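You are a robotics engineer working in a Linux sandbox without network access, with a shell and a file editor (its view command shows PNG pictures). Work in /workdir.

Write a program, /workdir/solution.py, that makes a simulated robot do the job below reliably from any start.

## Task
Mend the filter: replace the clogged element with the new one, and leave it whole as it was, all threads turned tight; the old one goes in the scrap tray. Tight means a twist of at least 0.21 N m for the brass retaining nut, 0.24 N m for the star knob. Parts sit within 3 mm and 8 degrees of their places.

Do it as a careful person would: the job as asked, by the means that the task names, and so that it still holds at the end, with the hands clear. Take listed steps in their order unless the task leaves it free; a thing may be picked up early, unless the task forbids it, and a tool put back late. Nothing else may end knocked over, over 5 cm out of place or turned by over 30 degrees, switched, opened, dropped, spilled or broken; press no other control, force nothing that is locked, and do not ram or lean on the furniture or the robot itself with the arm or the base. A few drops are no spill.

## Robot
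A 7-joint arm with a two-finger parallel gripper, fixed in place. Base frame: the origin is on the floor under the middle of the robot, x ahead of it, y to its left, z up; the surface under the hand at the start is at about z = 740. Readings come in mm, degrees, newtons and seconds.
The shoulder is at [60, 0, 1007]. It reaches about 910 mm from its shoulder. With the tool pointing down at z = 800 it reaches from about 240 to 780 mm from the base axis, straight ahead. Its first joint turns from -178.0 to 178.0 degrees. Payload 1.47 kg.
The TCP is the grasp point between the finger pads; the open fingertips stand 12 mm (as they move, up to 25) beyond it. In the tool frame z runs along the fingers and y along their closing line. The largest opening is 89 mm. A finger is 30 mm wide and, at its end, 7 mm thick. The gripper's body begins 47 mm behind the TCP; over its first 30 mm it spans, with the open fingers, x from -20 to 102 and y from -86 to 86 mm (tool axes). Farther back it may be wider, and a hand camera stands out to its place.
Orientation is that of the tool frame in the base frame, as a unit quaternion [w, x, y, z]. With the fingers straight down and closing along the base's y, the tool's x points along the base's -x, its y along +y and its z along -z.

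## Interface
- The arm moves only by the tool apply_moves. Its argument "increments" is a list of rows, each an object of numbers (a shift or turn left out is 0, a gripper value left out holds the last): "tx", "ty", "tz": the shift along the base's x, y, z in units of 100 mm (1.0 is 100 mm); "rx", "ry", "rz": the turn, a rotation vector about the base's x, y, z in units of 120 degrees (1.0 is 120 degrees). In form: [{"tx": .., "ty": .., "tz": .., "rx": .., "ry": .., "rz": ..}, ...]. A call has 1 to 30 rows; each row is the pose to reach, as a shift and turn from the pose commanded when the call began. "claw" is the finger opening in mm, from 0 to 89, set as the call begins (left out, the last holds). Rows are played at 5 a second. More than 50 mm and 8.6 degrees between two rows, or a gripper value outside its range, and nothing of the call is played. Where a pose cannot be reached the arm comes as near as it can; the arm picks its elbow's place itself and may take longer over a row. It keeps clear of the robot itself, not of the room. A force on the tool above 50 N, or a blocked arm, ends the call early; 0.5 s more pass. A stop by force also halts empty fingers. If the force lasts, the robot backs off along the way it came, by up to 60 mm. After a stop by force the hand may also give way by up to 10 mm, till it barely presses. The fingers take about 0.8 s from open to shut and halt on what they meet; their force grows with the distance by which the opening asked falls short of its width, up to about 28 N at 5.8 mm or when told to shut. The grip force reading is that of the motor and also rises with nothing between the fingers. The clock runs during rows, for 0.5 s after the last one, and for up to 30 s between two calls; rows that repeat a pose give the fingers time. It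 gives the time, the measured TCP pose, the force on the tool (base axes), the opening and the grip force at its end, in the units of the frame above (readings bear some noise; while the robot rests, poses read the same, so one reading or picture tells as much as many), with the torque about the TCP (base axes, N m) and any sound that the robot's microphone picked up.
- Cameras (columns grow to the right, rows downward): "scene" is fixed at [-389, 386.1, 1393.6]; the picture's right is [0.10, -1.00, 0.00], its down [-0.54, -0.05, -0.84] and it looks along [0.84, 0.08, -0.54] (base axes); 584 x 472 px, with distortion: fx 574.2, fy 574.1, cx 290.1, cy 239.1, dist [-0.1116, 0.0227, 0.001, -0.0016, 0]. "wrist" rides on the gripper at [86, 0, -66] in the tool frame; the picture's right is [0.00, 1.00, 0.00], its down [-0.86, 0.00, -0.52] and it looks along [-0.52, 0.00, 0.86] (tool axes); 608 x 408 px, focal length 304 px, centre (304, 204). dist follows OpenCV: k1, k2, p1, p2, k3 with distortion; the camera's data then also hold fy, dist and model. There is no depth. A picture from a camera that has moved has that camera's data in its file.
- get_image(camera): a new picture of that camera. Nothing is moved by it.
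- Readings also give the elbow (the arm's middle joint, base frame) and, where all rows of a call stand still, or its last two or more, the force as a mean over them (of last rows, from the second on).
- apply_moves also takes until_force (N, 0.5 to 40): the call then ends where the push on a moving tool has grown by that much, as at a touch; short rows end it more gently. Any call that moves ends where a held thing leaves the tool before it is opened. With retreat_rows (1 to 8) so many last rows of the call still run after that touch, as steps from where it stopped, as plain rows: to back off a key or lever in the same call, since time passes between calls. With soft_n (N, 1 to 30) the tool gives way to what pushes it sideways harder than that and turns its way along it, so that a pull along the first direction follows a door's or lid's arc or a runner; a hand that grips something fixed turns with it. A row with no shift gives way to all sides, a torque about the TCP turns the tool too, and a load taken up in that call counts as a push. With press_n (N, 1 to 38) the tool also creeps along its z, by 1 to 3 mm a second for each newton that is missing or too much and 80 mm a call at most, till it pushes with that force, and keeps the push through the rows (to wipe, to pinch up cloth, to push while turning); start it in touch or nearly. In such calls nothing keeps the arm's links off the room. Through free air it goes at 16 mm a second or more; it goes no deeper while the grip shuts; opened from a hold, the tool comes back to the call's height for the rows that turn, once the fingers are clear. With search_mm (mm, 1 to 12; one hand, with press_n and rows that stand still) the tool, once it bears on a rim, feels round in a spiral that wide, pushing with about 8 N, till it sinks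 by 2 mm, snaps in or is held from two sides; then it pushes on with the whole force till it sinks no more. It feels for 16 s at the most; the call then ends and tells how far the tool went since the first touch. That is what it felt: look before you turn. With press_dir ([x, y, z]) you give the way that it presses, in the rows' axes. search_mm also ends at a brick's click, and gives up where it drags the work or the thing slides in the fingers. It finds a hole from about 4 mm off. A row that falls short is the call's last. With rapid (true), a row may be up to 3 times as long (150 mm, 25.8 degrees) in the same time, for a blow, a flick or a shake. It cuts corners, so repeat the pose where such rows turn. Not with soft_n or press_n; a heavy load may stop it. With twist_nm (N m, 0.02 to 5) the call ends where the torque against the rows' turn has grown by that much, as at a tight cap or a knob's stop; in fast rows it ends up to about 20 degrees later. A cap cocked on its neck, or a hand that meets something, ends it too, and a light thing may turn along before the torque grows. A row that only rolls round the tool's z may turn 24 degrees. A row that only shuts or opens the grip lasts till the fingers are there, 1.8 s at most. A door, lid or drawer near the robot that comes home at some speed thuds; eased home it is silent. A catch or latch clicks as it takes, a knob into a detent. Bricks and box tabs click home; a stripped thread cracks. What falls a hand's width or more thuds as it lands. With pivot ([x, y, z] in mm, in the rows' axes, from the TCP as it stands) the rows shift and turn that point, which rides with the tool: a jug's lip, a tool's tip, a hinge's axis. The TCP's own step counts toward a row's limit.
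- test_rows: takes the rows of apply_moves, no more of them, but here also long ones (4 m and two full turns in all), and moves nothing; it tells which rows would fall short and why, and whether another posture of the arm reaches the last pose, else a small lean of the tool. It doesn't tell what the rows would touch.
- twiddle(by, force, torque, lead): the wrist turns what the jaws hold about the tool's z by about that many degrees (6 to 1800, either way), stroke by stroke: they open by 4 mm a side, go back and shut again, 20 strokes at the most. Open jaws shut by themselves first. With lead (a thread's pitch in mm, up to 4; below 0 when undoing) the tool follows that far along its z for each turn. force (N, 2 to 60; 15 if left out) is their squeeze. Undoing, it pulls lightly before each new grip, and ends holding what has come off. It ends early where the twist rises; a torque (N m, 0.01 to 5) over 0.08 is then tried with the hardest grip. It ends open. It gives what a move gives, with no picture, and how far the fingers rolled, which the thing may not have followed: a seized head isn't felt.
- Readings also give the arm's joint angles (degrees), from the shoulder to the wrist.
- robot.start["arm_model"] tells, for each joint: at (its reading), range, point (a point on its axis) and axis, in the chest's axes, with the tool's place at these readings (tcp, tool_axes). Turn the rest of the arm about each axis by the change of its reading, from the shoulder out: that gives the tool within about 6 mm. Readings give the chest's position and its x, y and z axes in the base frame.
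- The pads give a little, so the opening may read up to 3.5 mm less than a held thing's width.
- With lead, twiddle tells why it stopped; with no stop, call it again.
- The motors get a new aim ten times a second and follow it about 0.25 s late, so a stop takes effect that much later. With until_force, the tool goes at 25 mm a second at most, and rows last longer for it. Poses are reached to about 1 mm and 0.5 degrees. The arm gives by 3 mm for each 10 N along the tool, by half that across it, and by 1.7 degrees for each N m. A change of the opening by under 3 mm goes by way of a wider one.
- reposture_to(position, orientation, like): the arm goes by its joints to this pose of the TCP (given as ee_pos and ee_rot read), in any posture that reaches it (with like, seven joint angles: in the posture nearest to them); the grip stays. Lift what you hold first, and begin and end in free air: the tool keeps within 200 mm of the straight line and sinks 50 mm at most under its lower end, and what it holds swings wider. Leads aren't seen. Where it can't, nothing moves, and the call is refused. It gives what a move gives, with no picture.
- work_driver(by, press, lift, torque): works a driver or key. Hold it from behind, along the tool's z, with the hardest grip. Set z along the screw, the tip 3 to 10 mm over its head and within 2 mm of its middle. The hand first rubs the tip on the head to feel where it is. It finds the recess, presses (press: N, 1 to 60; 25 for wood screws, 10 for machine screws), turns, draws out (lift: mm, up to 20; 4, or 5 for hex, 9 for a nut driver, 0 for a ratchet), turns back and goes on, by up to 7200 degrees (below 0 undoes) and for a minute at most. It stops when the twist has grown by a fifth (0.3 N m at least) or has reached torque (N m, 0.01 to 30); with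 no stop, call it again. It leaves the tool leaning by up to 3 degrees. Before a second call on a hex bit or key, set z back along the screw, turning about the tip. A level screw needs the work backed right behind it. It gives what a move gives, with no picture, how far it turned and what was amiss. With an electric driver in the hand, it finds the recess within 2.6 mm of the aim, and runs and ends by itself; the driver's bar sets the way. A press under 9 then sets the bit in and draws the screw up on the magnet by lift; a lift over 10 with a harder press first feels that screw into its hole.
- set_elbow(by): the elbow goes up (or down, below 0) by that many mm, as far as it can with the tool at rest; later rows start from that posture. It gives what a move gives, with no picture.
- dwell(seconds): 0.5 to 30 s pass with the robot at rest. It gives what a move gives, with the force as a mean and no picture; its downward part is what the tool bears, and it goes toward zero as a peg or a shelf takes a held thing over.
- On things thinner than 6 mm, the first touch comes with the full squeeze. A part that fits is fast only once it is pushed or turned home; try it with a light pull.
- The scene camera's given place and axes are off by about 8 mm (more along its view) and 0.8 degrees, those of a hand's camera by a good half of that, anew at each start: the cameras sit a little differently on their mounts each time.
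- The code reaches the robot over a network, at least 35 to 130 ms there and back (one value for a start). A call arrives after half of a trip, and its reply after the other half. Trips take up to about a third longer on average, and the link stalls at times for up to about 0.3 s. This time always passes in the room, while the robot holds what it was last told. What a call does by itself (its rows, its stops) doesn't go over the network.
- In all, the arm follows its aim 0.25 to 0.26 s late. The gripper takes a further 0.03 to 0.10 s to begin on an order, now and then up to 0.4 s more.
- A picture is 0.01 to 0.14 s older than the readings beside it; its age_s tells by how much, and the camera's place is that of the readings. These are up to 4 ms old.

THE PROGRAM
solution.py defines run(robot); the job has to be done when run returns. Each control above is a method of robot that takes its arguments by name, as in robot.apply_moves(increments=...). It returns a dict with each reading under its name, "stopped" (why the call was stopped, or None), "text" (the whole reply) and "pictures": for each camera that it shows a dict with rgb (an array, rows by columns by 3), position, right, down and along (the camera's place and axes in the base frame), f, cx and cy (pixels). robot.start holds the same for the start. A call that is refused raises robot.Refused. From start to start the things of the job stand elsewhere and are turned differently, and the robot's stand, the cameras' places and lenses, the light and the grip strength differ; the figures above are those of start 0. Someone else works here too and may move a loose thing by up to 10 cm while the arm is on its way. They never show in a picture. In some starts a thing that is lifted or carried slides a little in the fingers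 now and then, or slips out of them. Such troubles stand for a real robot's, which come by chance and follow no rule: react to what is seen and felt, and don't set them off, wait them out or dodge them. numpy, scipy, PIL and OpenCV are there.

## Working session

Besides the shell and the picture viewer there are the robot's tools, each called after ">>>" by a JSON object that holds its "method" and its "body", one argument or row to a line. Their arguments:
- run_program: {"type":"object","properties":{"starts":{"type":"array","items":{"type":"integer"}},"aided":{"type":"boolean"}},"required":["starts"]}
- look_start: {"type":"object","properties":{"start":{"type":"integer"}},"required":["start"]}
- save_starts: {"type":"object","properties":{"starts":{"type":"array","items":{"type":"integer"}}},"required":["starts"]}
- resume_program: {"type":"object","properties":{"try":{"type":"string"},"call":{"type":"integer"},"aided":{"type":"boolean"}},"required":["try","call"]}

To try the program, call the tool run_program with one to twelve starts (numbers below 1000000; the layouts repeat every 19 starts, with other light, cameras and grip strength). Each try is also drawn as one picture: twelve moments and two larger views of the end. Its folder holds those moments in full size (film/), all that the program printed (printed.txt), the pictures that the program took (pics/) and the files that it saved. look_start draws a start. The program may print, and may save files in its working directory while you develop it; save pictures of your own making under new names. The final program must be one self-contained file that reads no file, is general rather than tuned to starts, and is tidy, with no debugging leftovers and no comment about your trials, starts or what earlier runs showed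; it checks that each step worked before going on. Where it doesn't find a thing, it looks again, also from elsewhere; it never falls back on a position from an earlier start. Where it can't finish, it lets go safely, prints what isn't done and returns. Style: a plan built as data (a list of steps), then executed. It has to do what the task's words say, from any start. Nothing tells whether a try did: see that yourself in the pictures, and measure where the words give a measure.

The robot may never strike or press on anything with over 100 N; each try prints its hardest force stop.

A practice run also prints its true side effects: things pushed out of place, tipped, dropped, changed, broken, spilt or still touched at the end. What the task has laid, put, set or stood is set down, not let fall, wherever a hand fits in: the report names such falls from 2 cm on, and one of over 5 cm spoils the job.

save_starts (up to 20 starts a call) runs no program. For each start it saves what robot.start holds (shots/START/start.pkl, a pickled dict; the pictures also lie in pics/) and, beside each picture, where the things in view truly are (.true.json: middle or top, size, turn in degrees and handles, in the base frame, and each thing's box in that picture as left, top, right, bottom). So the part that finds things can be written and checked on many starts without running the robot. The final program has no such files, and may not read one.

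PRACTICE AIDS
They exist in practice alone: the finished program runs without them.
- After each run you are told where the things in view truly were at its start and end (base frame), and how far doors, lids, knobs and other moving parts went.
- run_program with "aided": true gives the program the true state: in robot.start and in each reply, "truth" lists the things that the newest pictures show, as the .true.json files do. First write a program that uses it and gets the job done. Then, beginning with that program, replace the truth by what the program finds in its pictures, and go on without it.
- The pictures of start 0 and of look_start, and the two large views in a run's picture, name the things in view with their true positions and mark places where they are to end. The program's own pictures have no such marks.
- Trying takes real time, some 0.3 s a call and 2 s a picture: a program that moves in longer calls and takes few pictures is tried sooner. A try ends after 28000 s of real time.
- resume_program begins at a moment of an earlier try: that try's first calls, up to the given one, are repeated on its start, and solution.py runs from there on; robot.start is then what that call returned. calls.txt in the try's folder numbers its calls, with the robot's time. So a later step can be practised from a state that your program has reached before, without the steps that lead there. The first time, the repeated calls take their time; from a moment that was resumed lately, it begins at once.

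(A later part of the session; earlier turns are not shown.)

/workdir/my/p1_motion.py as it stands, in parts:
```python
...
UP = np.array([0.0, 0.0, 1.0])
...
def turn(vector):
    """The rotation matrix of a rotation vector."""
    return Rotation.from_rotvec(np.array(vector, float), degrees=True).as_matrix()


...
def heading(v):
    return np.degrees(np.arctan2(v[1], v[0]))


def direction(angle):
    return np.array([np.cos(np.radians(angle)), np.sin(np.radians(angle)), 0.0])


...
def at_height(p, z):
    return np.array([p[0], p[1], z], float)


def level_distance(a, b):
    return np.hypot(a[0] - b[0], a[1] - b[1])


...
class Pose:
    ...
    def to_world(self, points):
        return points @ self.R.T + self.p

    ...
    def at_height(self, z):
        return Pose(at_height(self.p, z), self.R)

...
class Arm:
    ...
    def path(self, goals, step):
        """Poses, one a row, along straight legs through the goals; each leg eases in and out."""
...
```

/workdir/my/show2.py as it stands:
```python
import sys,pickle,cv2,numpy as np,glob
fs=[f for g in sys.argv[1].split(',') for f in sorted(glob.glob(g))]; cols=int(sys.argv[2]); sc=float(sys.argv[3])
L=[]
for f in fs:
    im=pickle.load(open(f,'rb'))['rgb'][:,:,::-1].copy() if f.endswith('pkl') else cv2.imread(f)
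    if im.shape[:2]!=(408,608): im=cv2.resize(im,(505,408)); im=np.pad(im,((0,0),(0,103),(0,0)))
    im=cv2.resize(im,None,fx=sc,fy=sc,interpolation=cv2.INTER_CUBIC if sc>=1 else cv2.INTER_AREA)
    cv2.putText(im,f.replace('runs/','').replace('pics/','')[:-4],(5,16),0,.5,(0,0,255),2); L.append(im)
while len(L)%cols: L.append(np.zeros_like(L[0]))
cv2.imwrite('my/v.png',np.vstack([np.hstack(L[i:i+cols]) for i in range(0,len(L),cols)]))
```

View /workdir/my/v.png

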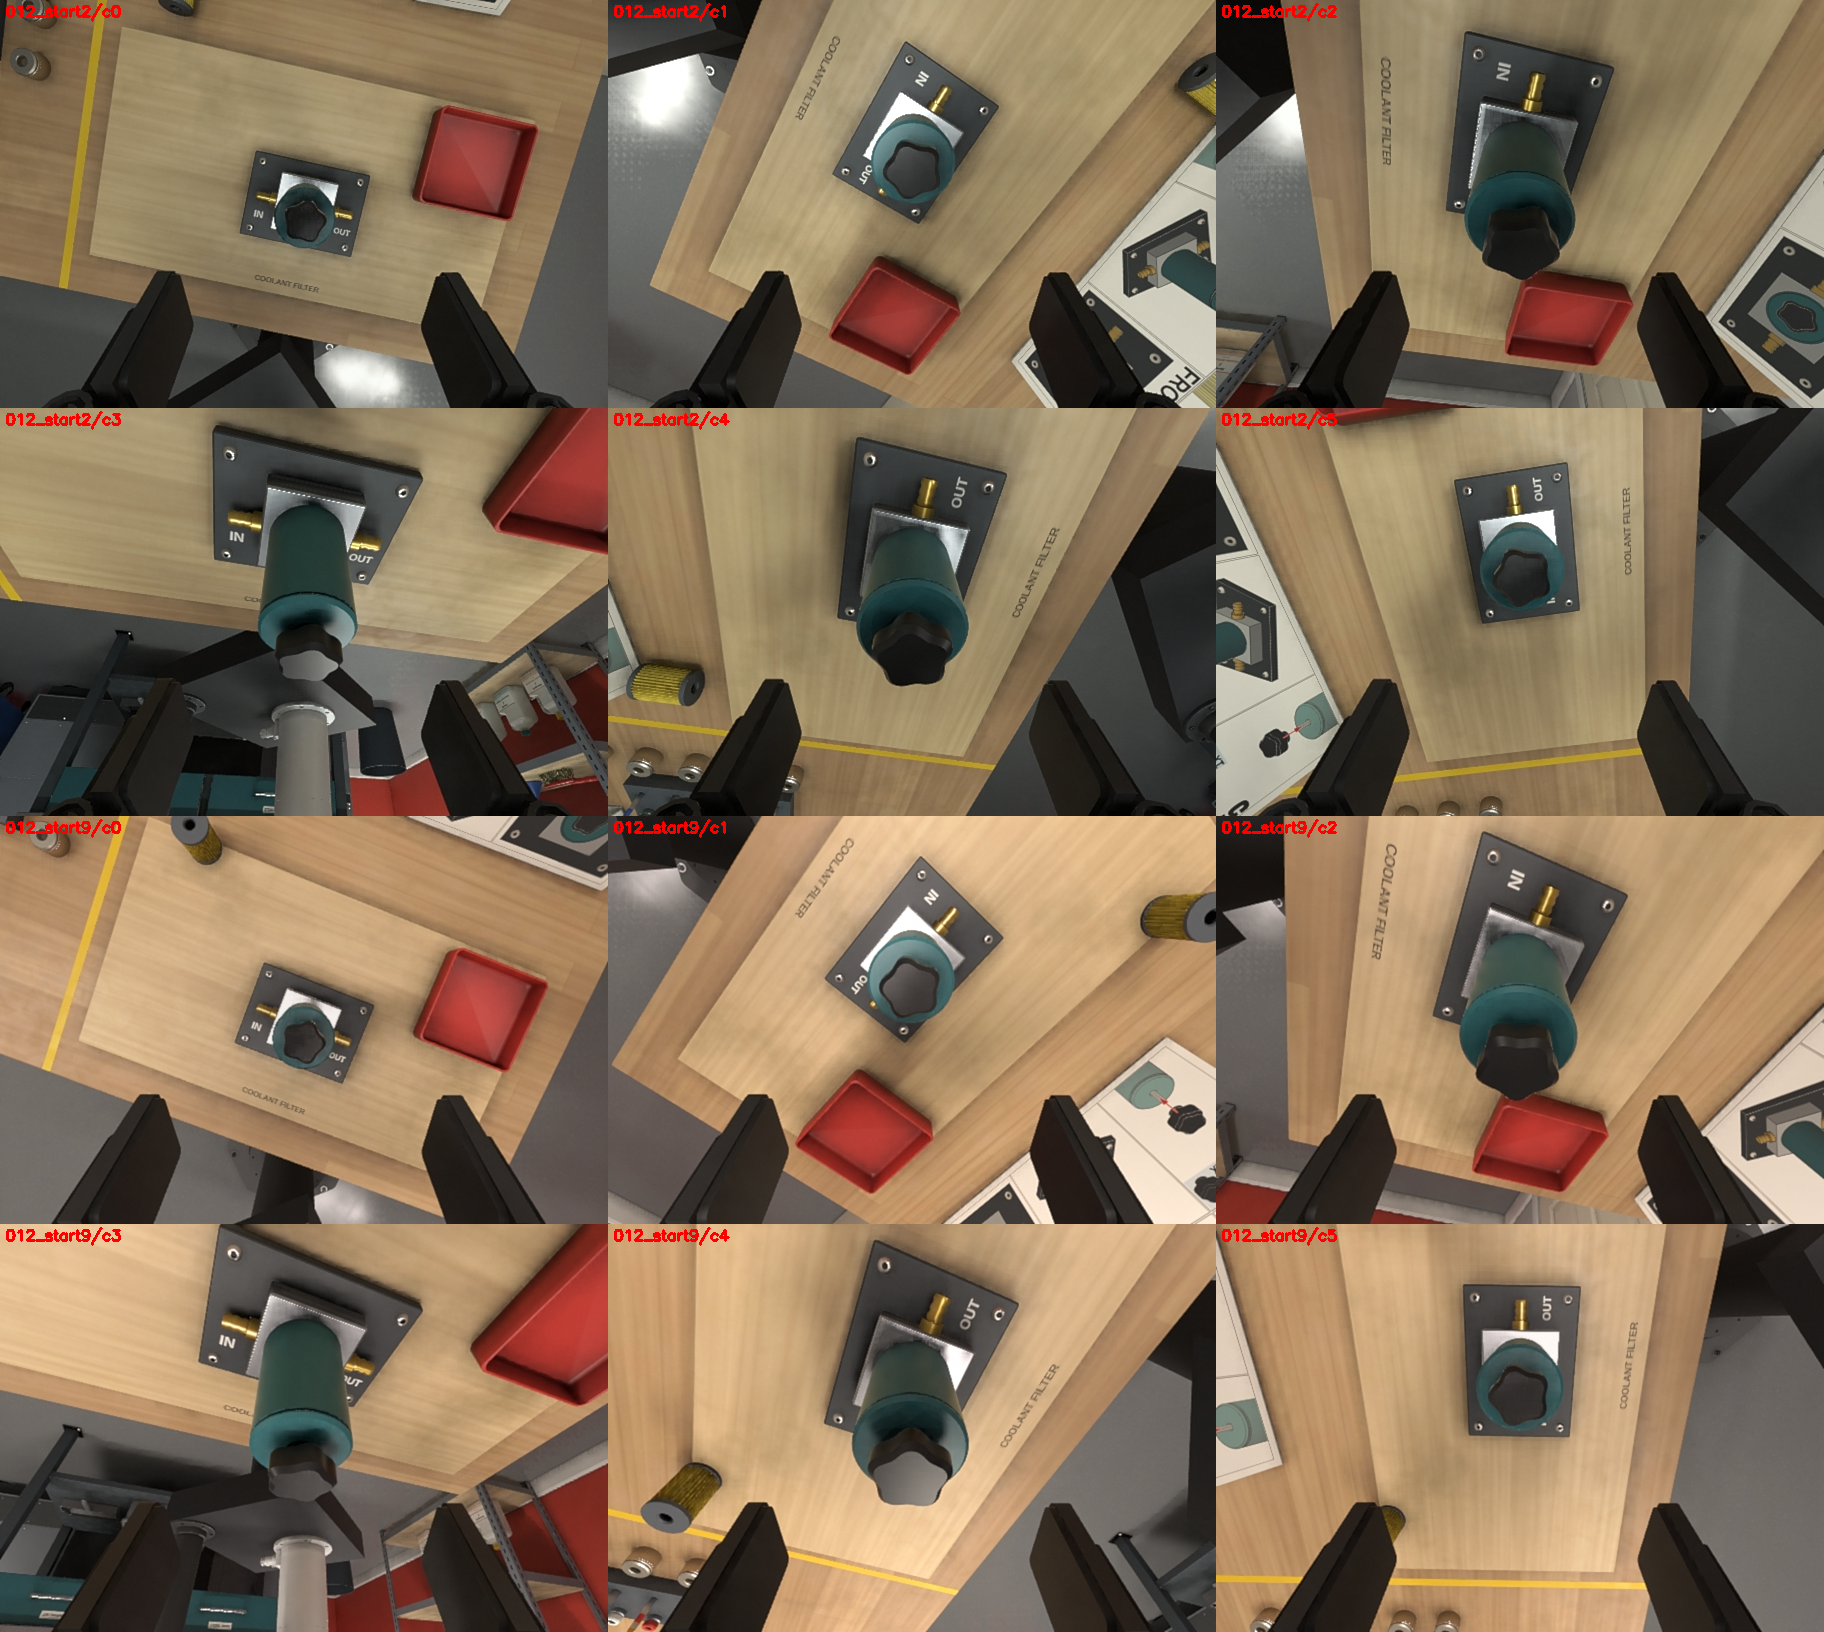

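```bash
cd /workdir; python3 my/show2.py 'runs/005_start0/a0.pkl,runs/005_start0/a2.pkl,runs/005_start0/a7.pkl,runs/007_start0/a0.pkl,runs/007_start0/a2.pkl,runs/007_start0/a5.pkl,runs/007_start0/a7.pkl,runs/007_start0/b0.pkl,runs/008_start0/a2.pkl,runs/008_start0/a4.pkl,runs/010_start0/a1.pkl,runs/010_start0/a4.pkl' 3 1; cp my/v.png my/v1.png; python3 my/show2.py 'runs/012_start2/e*.pkl,runs/012_start3/e*.pkl,runs/012_start10/e*.pkl,runs/012_start4/e*.pkl,runs/012_start14/e*.pkl,runs/012_start7/e*.pkl' 4 0.75
```

```text
(no output)
```

View /workdir/my/v1.png

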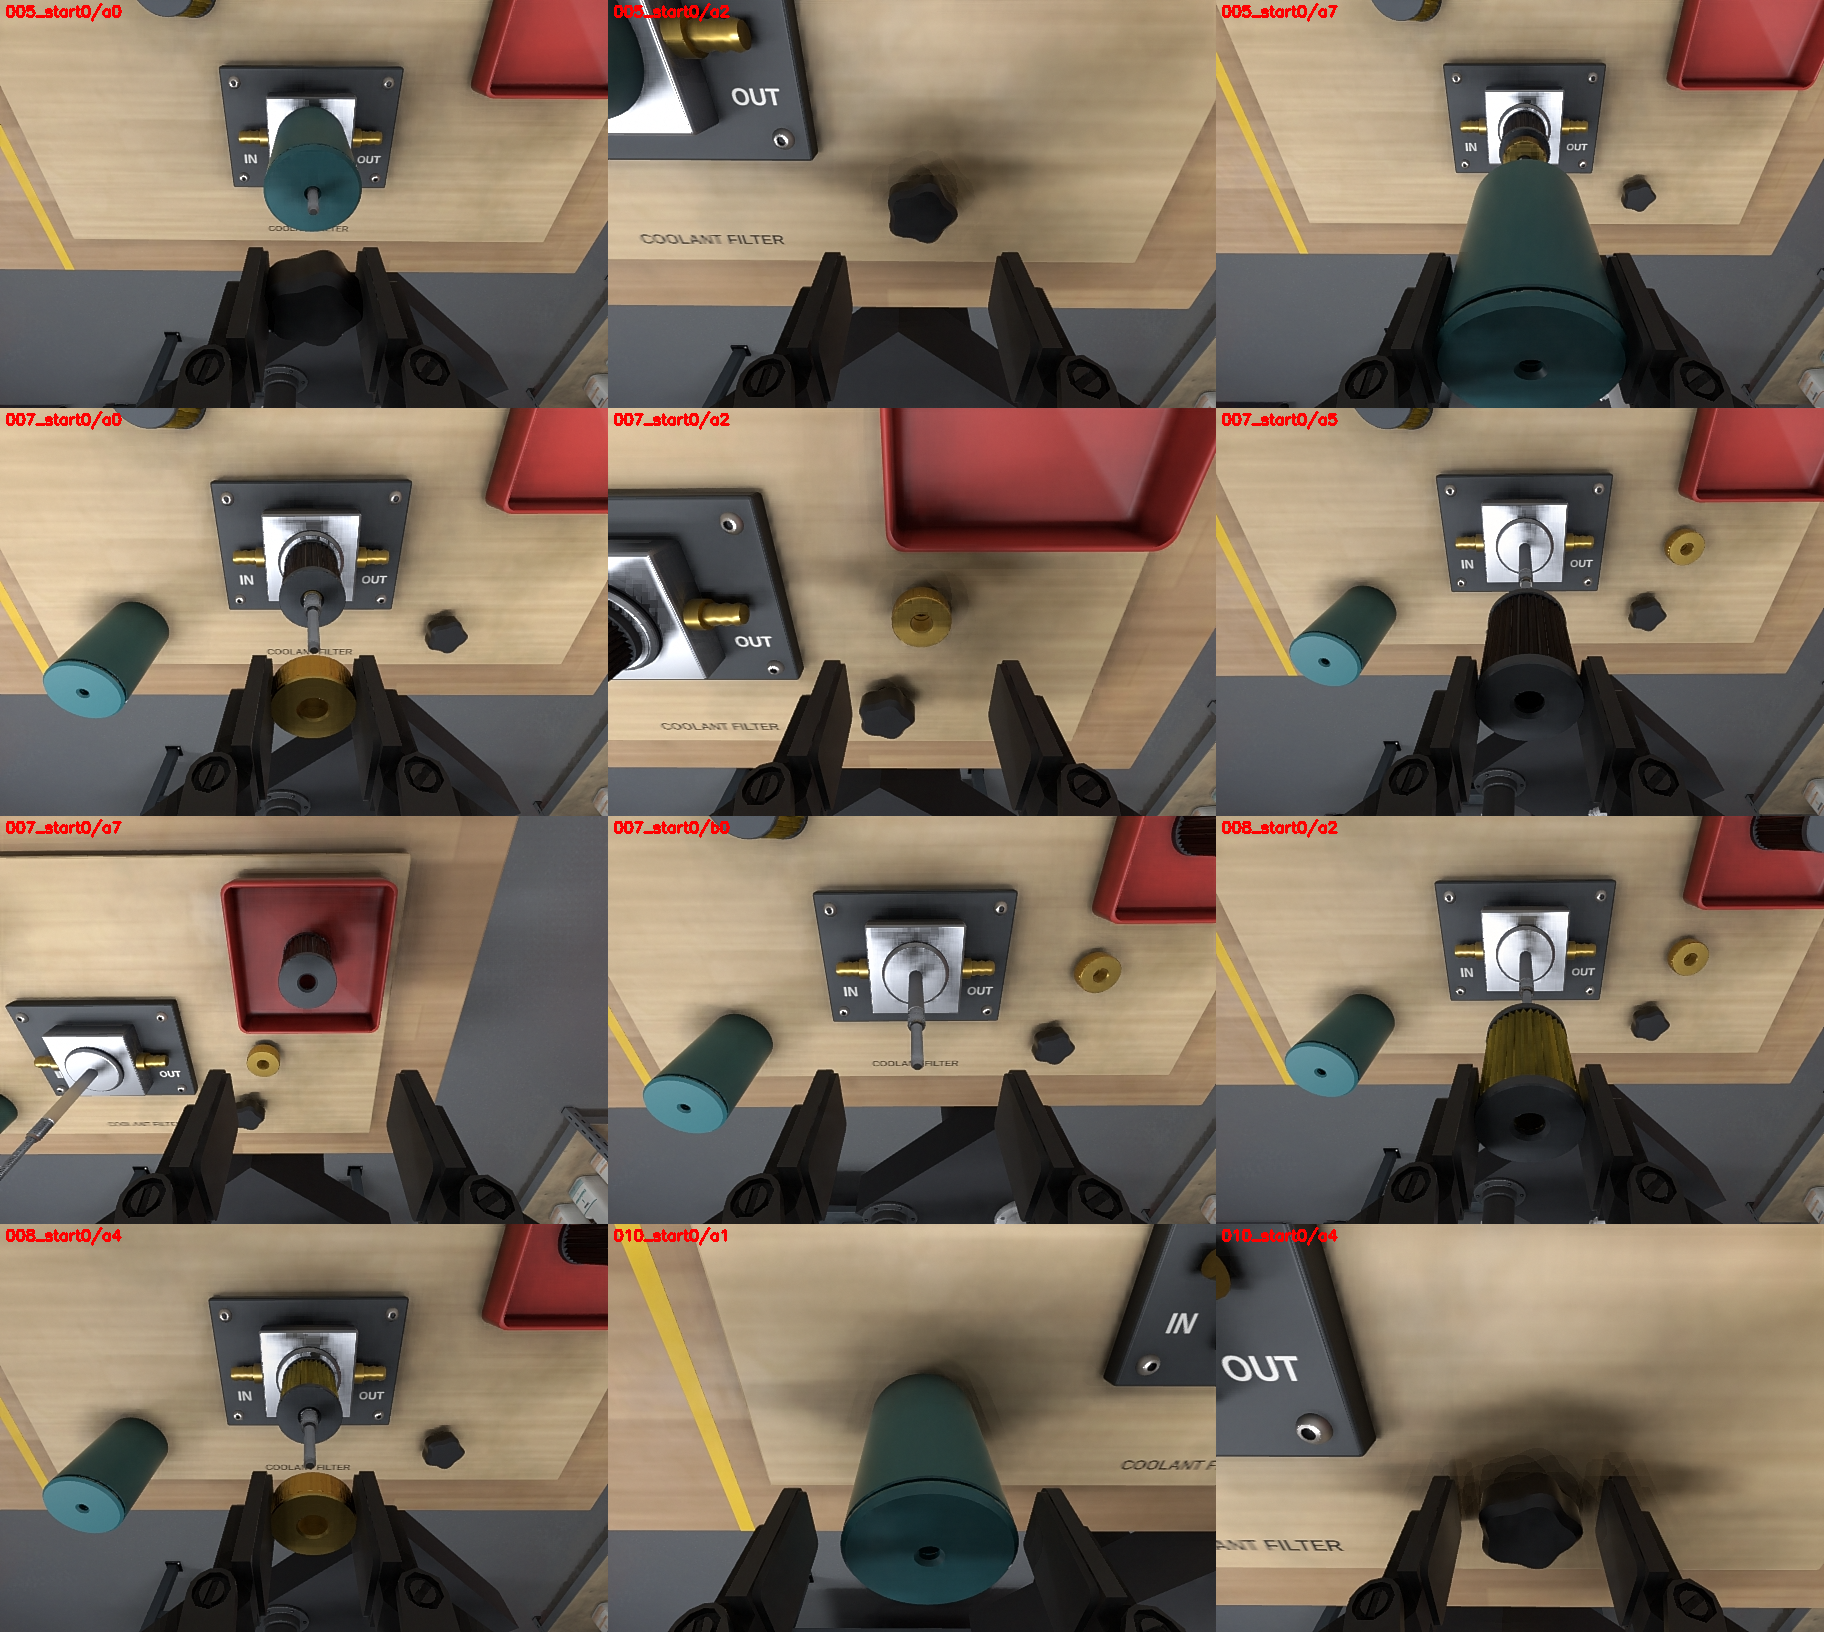

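View /workdir/my/v.png

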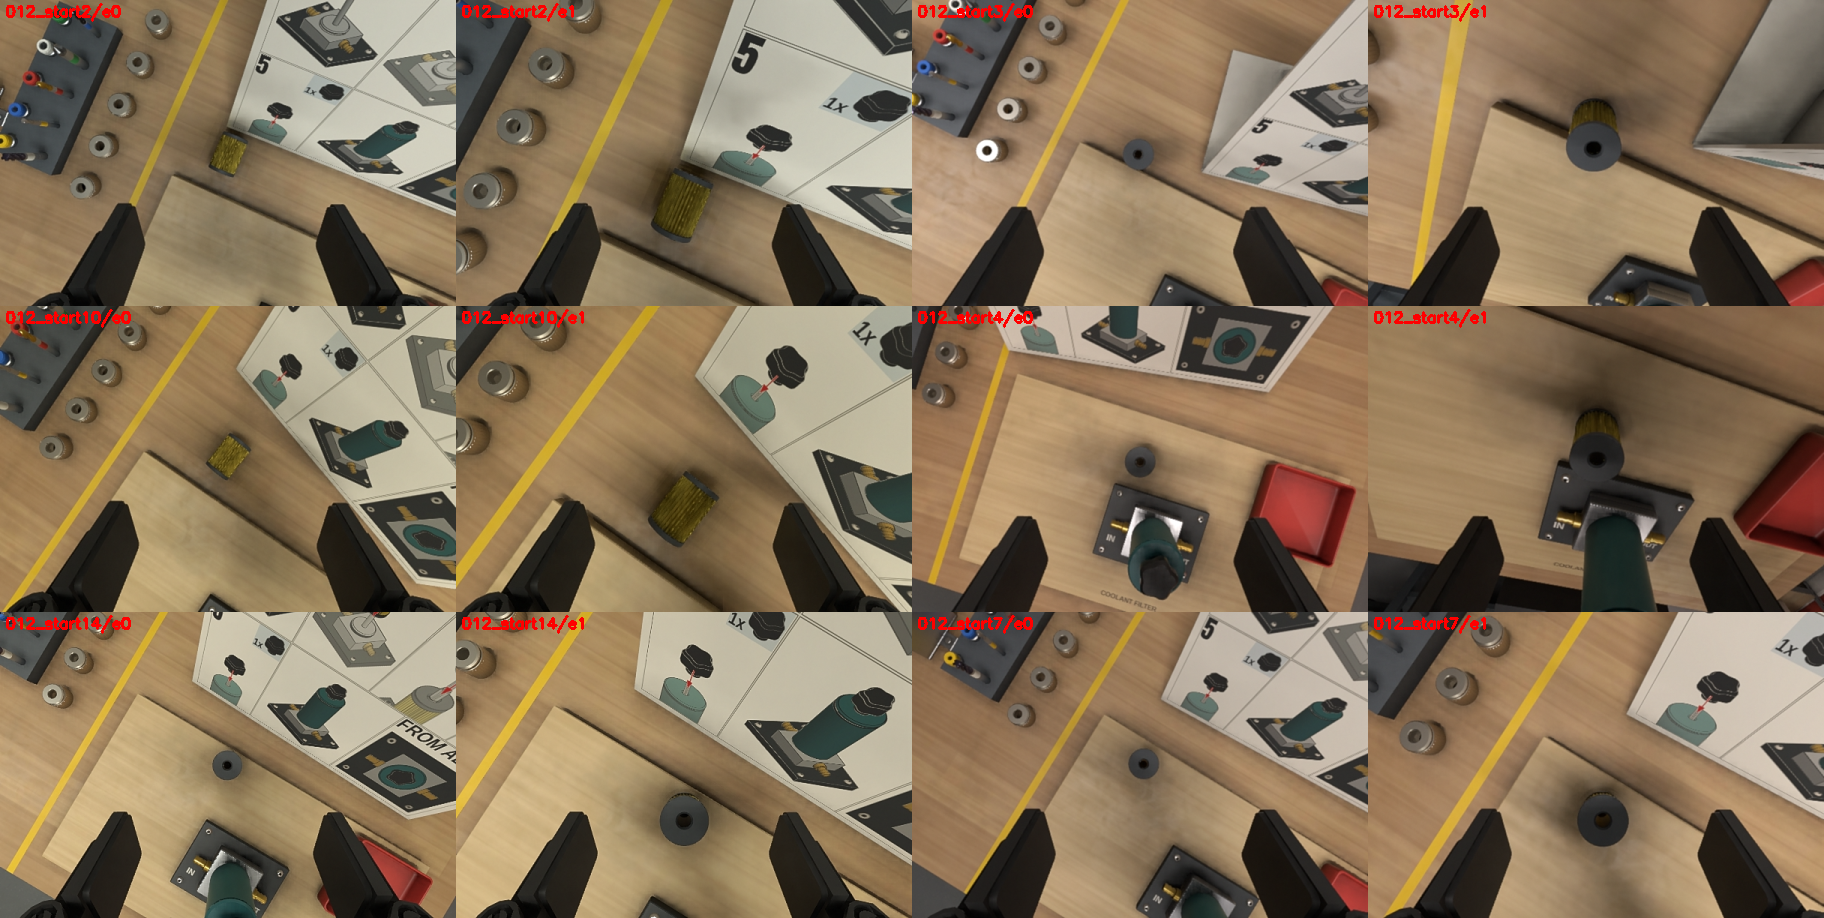

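```bash
cd /workdir; cat > my/col.py <<'E'
import sys,pickle,glob,numpy as np,cv2
sys.path.insert(0,'my')
from p1_motion import *
def proj(d,P):
    R=np.array([d['right'],d['down'],d['along']]).T; q=(P-np.array(d['position']))@R
    return q[...,:2]/q[...,2:]*d['f']+[d['cx'],d['cy']]
def samp(d,P):
    uv=proj(d,np.atleast_2d(P)); ok=(uv[:,0]>5)&(uv[:,0]<600)&(uv[:,1]>5)&(uv[:,1]<260)
    uv=uv[ok].round().astype(int); im=cv2.GaussianBlur(d['rgb'],(0,0),.8)
    return im[uv[:,1],uv[:,0]].astype(float)
def feat(c):
    l=np.log(c+10); return np.stack([l.mean(-1),l[...,0]-l[...,2],l[...,1]-l[...,0]],-1)
S={}
for f in sorted(glob.glob('runs/012_start*/[ce]*.pkl')):
    d=pickle.load(open(f,'rb')); T=d['truth']; F=at_height(T['filter cover']['centre'],758); R=turn(UP*T['filter kit board']['yaw']); B=Pose(F,R)
    g=np.array([[u,v,0] for u in range(-250,130,20) for v in range(-110,160,20) if abs(u)>100 or abs(v)>80],float)
    w=samp(d,B.to_world(g))
    if len(w)<15: continue
    w0=np.median(feat(w),0); S.setdefault('woodabs',[]).append(w0[None]); eye=np.array(d['position'])
    def add(n,P):
        c=samp(d,P)
        if len(c): S.setdefault(n,[]).append(feat(c)-w0)
    add('board',B.to_world(g))
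    add('table',B.to_world(np.array([[u,v,-18] for u in (-330,-320) for v in range(-100,200,20)],float)))
    add('tape',B.to_world(np.array([[-290,v,-18] for v in range(-100,200,20)],float)))
    if f[-6]=='c':
        h=heading(eye-F); add('plate',B.to_world(np.array([[u,v,10] for u in(-50,50) for v in(-47,47) if (R@[u,v,0])@direction(h)>10],float).reshape(-1,3)))
        if level_distance(eye,F)>60: add('coverside',np.array([F+29*direction(h+a)+UP*z for a in(-30,0,30) for z in(60,90)]))
        add('covertop',np.array([F+24*direction(h+a)+UP*122 for a in(-60,0,60)]))
        add('knobtop',np.array([F+8*direction(h+a)+UP*145 for a in(-120,0,120)]))
        add('tray',B.to_world(np.array([[195+a,95+b,4] for a in(-30,0,30) for b in(-30,0,30)],float)))
    E=T['element']; C=np.array(E['centre']); h=heading(eye-C)
    if E['tilt']<10:
        if f[-6]=='e': add('cap',np.array([C+13*direction(h+a)+UP*28 for a in range(0,360,60)]))
        if level_distance(eye,C)>120: add('pleat',np.array([C+19*direction(h+a)+UP*z for a in(-25,0,25) for z in(-8,8)]))
    elif f[-6]=='e': add('pleatlying',np.array([C+[a,b,18] for a in(-6,6) for b in(-6,6)]))
    L=T.get('filter leaflet')
    if L and f[-6]=='e':
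        Q=Pose(np.array(L['centre']),turn(UP*L['yaw'])); add('leaf',Q.to_world(np.array([[u,-96+193*s,-132+265*s] for u in range(-180,180,20) for s in(.1,.2,.3)],float)))
np.set_printoptions(precision=2,suppress=True,linewidth=160)
for n,v in S.items():
    v=np.concatenate(v); print(f'{n:10s}',len(v),*[np.percentile(v[:,k],[2,10,50,90,98]) for k in range(3)])
for f,pts in {'007_start0/a2':dict(nuttop=(300,212),nutside=(314,185),knob=(280,310),shadow=(340,180),barb=(110,207),wood=(400,230)),'007_start0/a0':dict(nuttop=(290,305),nutside=(314,256),oldside=(310,150),oldcap=(295,195),covertop=(70,280),wood=(120,130)),'007_start0/a5':dict(oldside=(312,215),oldcap=(285,290),nut=(460,140),wood=(120,130)),'008_start0/a2':dict(side=(312,230),cap=(285,300),wood=(120,130)),'010_start0/a4':dict(knob=(315,305),shadow=(315,205),shadow2=(400,255),wood=(400,60)),'005_start0/a7':dict(side=(312,220),top=(280,350),wood=(120,130))}.items():
    d=pickle.load(open(f'runs/{f}.pkl','rb')); im=feat(cv2.GaussianBlur(d['rgb'],(0,0),1).astype(float)); w=im[pts['wood'][::-1]]
    print(f,{k:(im[p[::-1]]-w).round(2).tolist() for k,p in pts.items() if k!='wood'})
print(d.keys()); d=pickle.load(open('shots/0/start.pkl','rb')); print({k:v for k,v in d['pictures']['scene'].items() if k!='rgb'}); print(d['arm_model'])
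E
python3 my/col.py
```

```text
woodabs    90 [4.85 4.91 5.04 5.19 5.23] [0.34 0.38 0.43 0.49 0.54] [-0.2  -0.19 -0.16 -0.11 -0.11]
board      9080 [-1.08 -0.23  0.    0.08  0.13] [-0.44 -0.05  0.    0.03  0.05] [-0.03 -0.01  0.    0.01  0.17]
table      632 [-0.3  -0.26 -0.16 -0.01  0.04] [-0.03  0.01  0.1   0.36  0.68] [-0.09 -0.08 -0.06 -0.04 -0.02]
tape       339 [-0.32 -0.28 -0.2  -0.05  0.04] [-0.04 -0.    0.08  0.11  0.13] [-0.09 -0.08 -0.06 -0.02  0.  ]
plate      136 [-0.95 -0.88 -0.69 -0.44 -0.36] [-0.45 -0.44 -0.41 -0.39 -0.37] [0.13 0.14 0.15 0.16 0.17]
covertop   216 [-1.32 -1.06 -0.68 -0.23 -0.05] [-1.04 -0.99 -0.76 -0.58 -0.5 ] [0.26 0.31 0.49 0.69 0.74]
knobtop    187 [-1.76 -1.45 -1.03 -0.49 -0.26] [-0.41 -0.4  -0.38 -0.34 -0.32] [0.09 0.1  0.12 0.14 0.15]
tray       180 [-0.78 -0.7  -0.54 -0.39 -0.34] [0.37 0.43 0.59 0.72 0.76] [-0.89 -0.86 -0.75 -0.63 -0.58]
pleat      193 [-1.59 -1.37 -1.09 -0.84 -0.57] [-0.36  0.48  0.74  0.89  0.97] [-0.1  -0.09 -0.06 -0.02  0.12]
coverside  216 [-1.07 -1.02 -0.91 -0.68 -0.63] [-0.76 -0.7  -0.59 -0.42 -0.32] [0.2  0.27 0.39 0.51 0.55]
cap        97 [-1.11 -0.92 -0.66 -0.52 -0.47] [-0.47 -0.45 -0.42 -0.4  -0.39] [0.14 0.15 0.16 0.17 0.18]
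leaf       415 [-1.11 -1.02  0.1   0.31  0.4 ] [-0.67 -0.47 -0.28 -0.25 -0.16] [0.07 0.09 0.1  0.29 0.45]
007_start0/a2 {'nuttop': [-0.4, 0.45, -0.06], 'nutside': [-0.65, 0.78, -0.19], 'knob': [-0.76, -0.44, 0.15], 'shadow': [-0.8, 0.1, -0.04], 'barb': [0.0, 0.48, -0.05]}
007_start0/a0 {'nuttop': [-1.56, 0.53, -0.05], 'nutside': [-0.8, 0.94, -0.23], 'oldside': [-1.73, -0.11, -0.01], 'oldcap': [-0.96, -0.41, 0.17], 'covertop': [-0.31, -0.77, 0.53]}
007_start0/a5 {'oldside': [-2.04, 0.05, -0.08], 'oldcap': [-1.69, -0.37, 0.14], 'nut': [-0.37, 0.51, -0.05]}
008_start0/a2 {'side': [-1.24, 0.7, -0.04], 'cap': [-1.69, -0.38, 0.17]}
010_start0/a4 {'knob': [-1.77, -0.35, 0.14], 'shadow': [-0.8, 0.08, -0.02], 'shadow2': [-1.84, -0.01, -0.02]}
005_start0/a7 {'side': [-1.05, -0.65, 0.46], 'top': [-1.43, -0.86, 0.59]}
dict_keys(['position', 'right', 'down', 'along', 'f', 'cx', 'cy', 'age_s', 'rgb', 'p', 'R', 'gap', 'truth'])
{'position': array([-389. ,  386.1, 1393.6]), 'right': array([ 0.1, -1. ,  0. ]), 'down': array([-0.54, -0.05, -0.84]), 'along': array([ 0.84,  0.08, -0.54]), 'f': 574.2, 'cx': 290.1, 'cy': 239.1, 'fy': 574.1, 'dist': array([-0.11,  0.02,  0.  , -0.  ,  0.  ]), 'model': 'radial', 'age_s': 0.04}
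{'at': [70.37, -5.23, 1.5, 95.48, 0.13, 89.74, -108.15], 'range': [[-175.0, 175.0], [-116.0, 118.0], [-175.0, 175.0], [-3.0, 181.0], [-175.0, 175.0], [-95.0, 178.0], [-175.0, 175.0]], 'point': [[60.0, 0.0, 0.0], [60.0, 0.0, 0.0], [51.0, -25.1, 291.8], [67.3, 24.6, 296.6], [173.9, 350.4, 372.5], [173.9, 350.4, 372.5], [197.6, 422.6, 275.5]], 'axis': [[0.0, 0.0, 1.0], [-0.9419, 0.336, 0.0], [-0.0306, -0.0858, 0.9958], [-0.9503, 0.3114, -0.0024], [0.3114, 0.9503, -0.0045], [-0.9503, 0.3114, -0.0001], [0.0001, 0.0001, -1.0]], 'slides': [False, False, False, False, False, False, False], 'tcp': [197.6, 422.6, 125.7], 'tool_axes': [[-1.0, -0.0001, -0.0001], [-0.0001, 1.0, 0.0001], [0.0001, 0.0001, -1.0]]}
```

```bash
cd /workdir; python3 - <<'E'
import pickle,cv2,numpy as np
L=[]
for f,(x,y,w) in [('runs/012_start2/c1',(305,165,50)),('runs/012_start9/c5',(303,170,50)),('runs/010_start0/a4',(315,285,75)),('runs/010_start0/a5',(315,285,75)),('runs/007_start0/a0',(314,290,75)),('runs/007_start0/a2',(314,208,50)),('runs/012_start2/c3',(230,50,50)),('runs/012_start9/c3',(390,90,50))]:
    im=pickle.load(open(f+'.pkl','rb'))['rgb'][y-w:y+w,x-w:x+w,::-1]
    im=(255*(im/255.)**.6).astype(np.uint8)
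    L.append(cv2.resize(im,(400,400),interpolation=cv2.INTER_CUBIC))
cv2.imwrite('my/v.png',np.vstack([np.hstack(L[:4]),np.hstack(L[4:])]))
E
```

```text
(no output)
```

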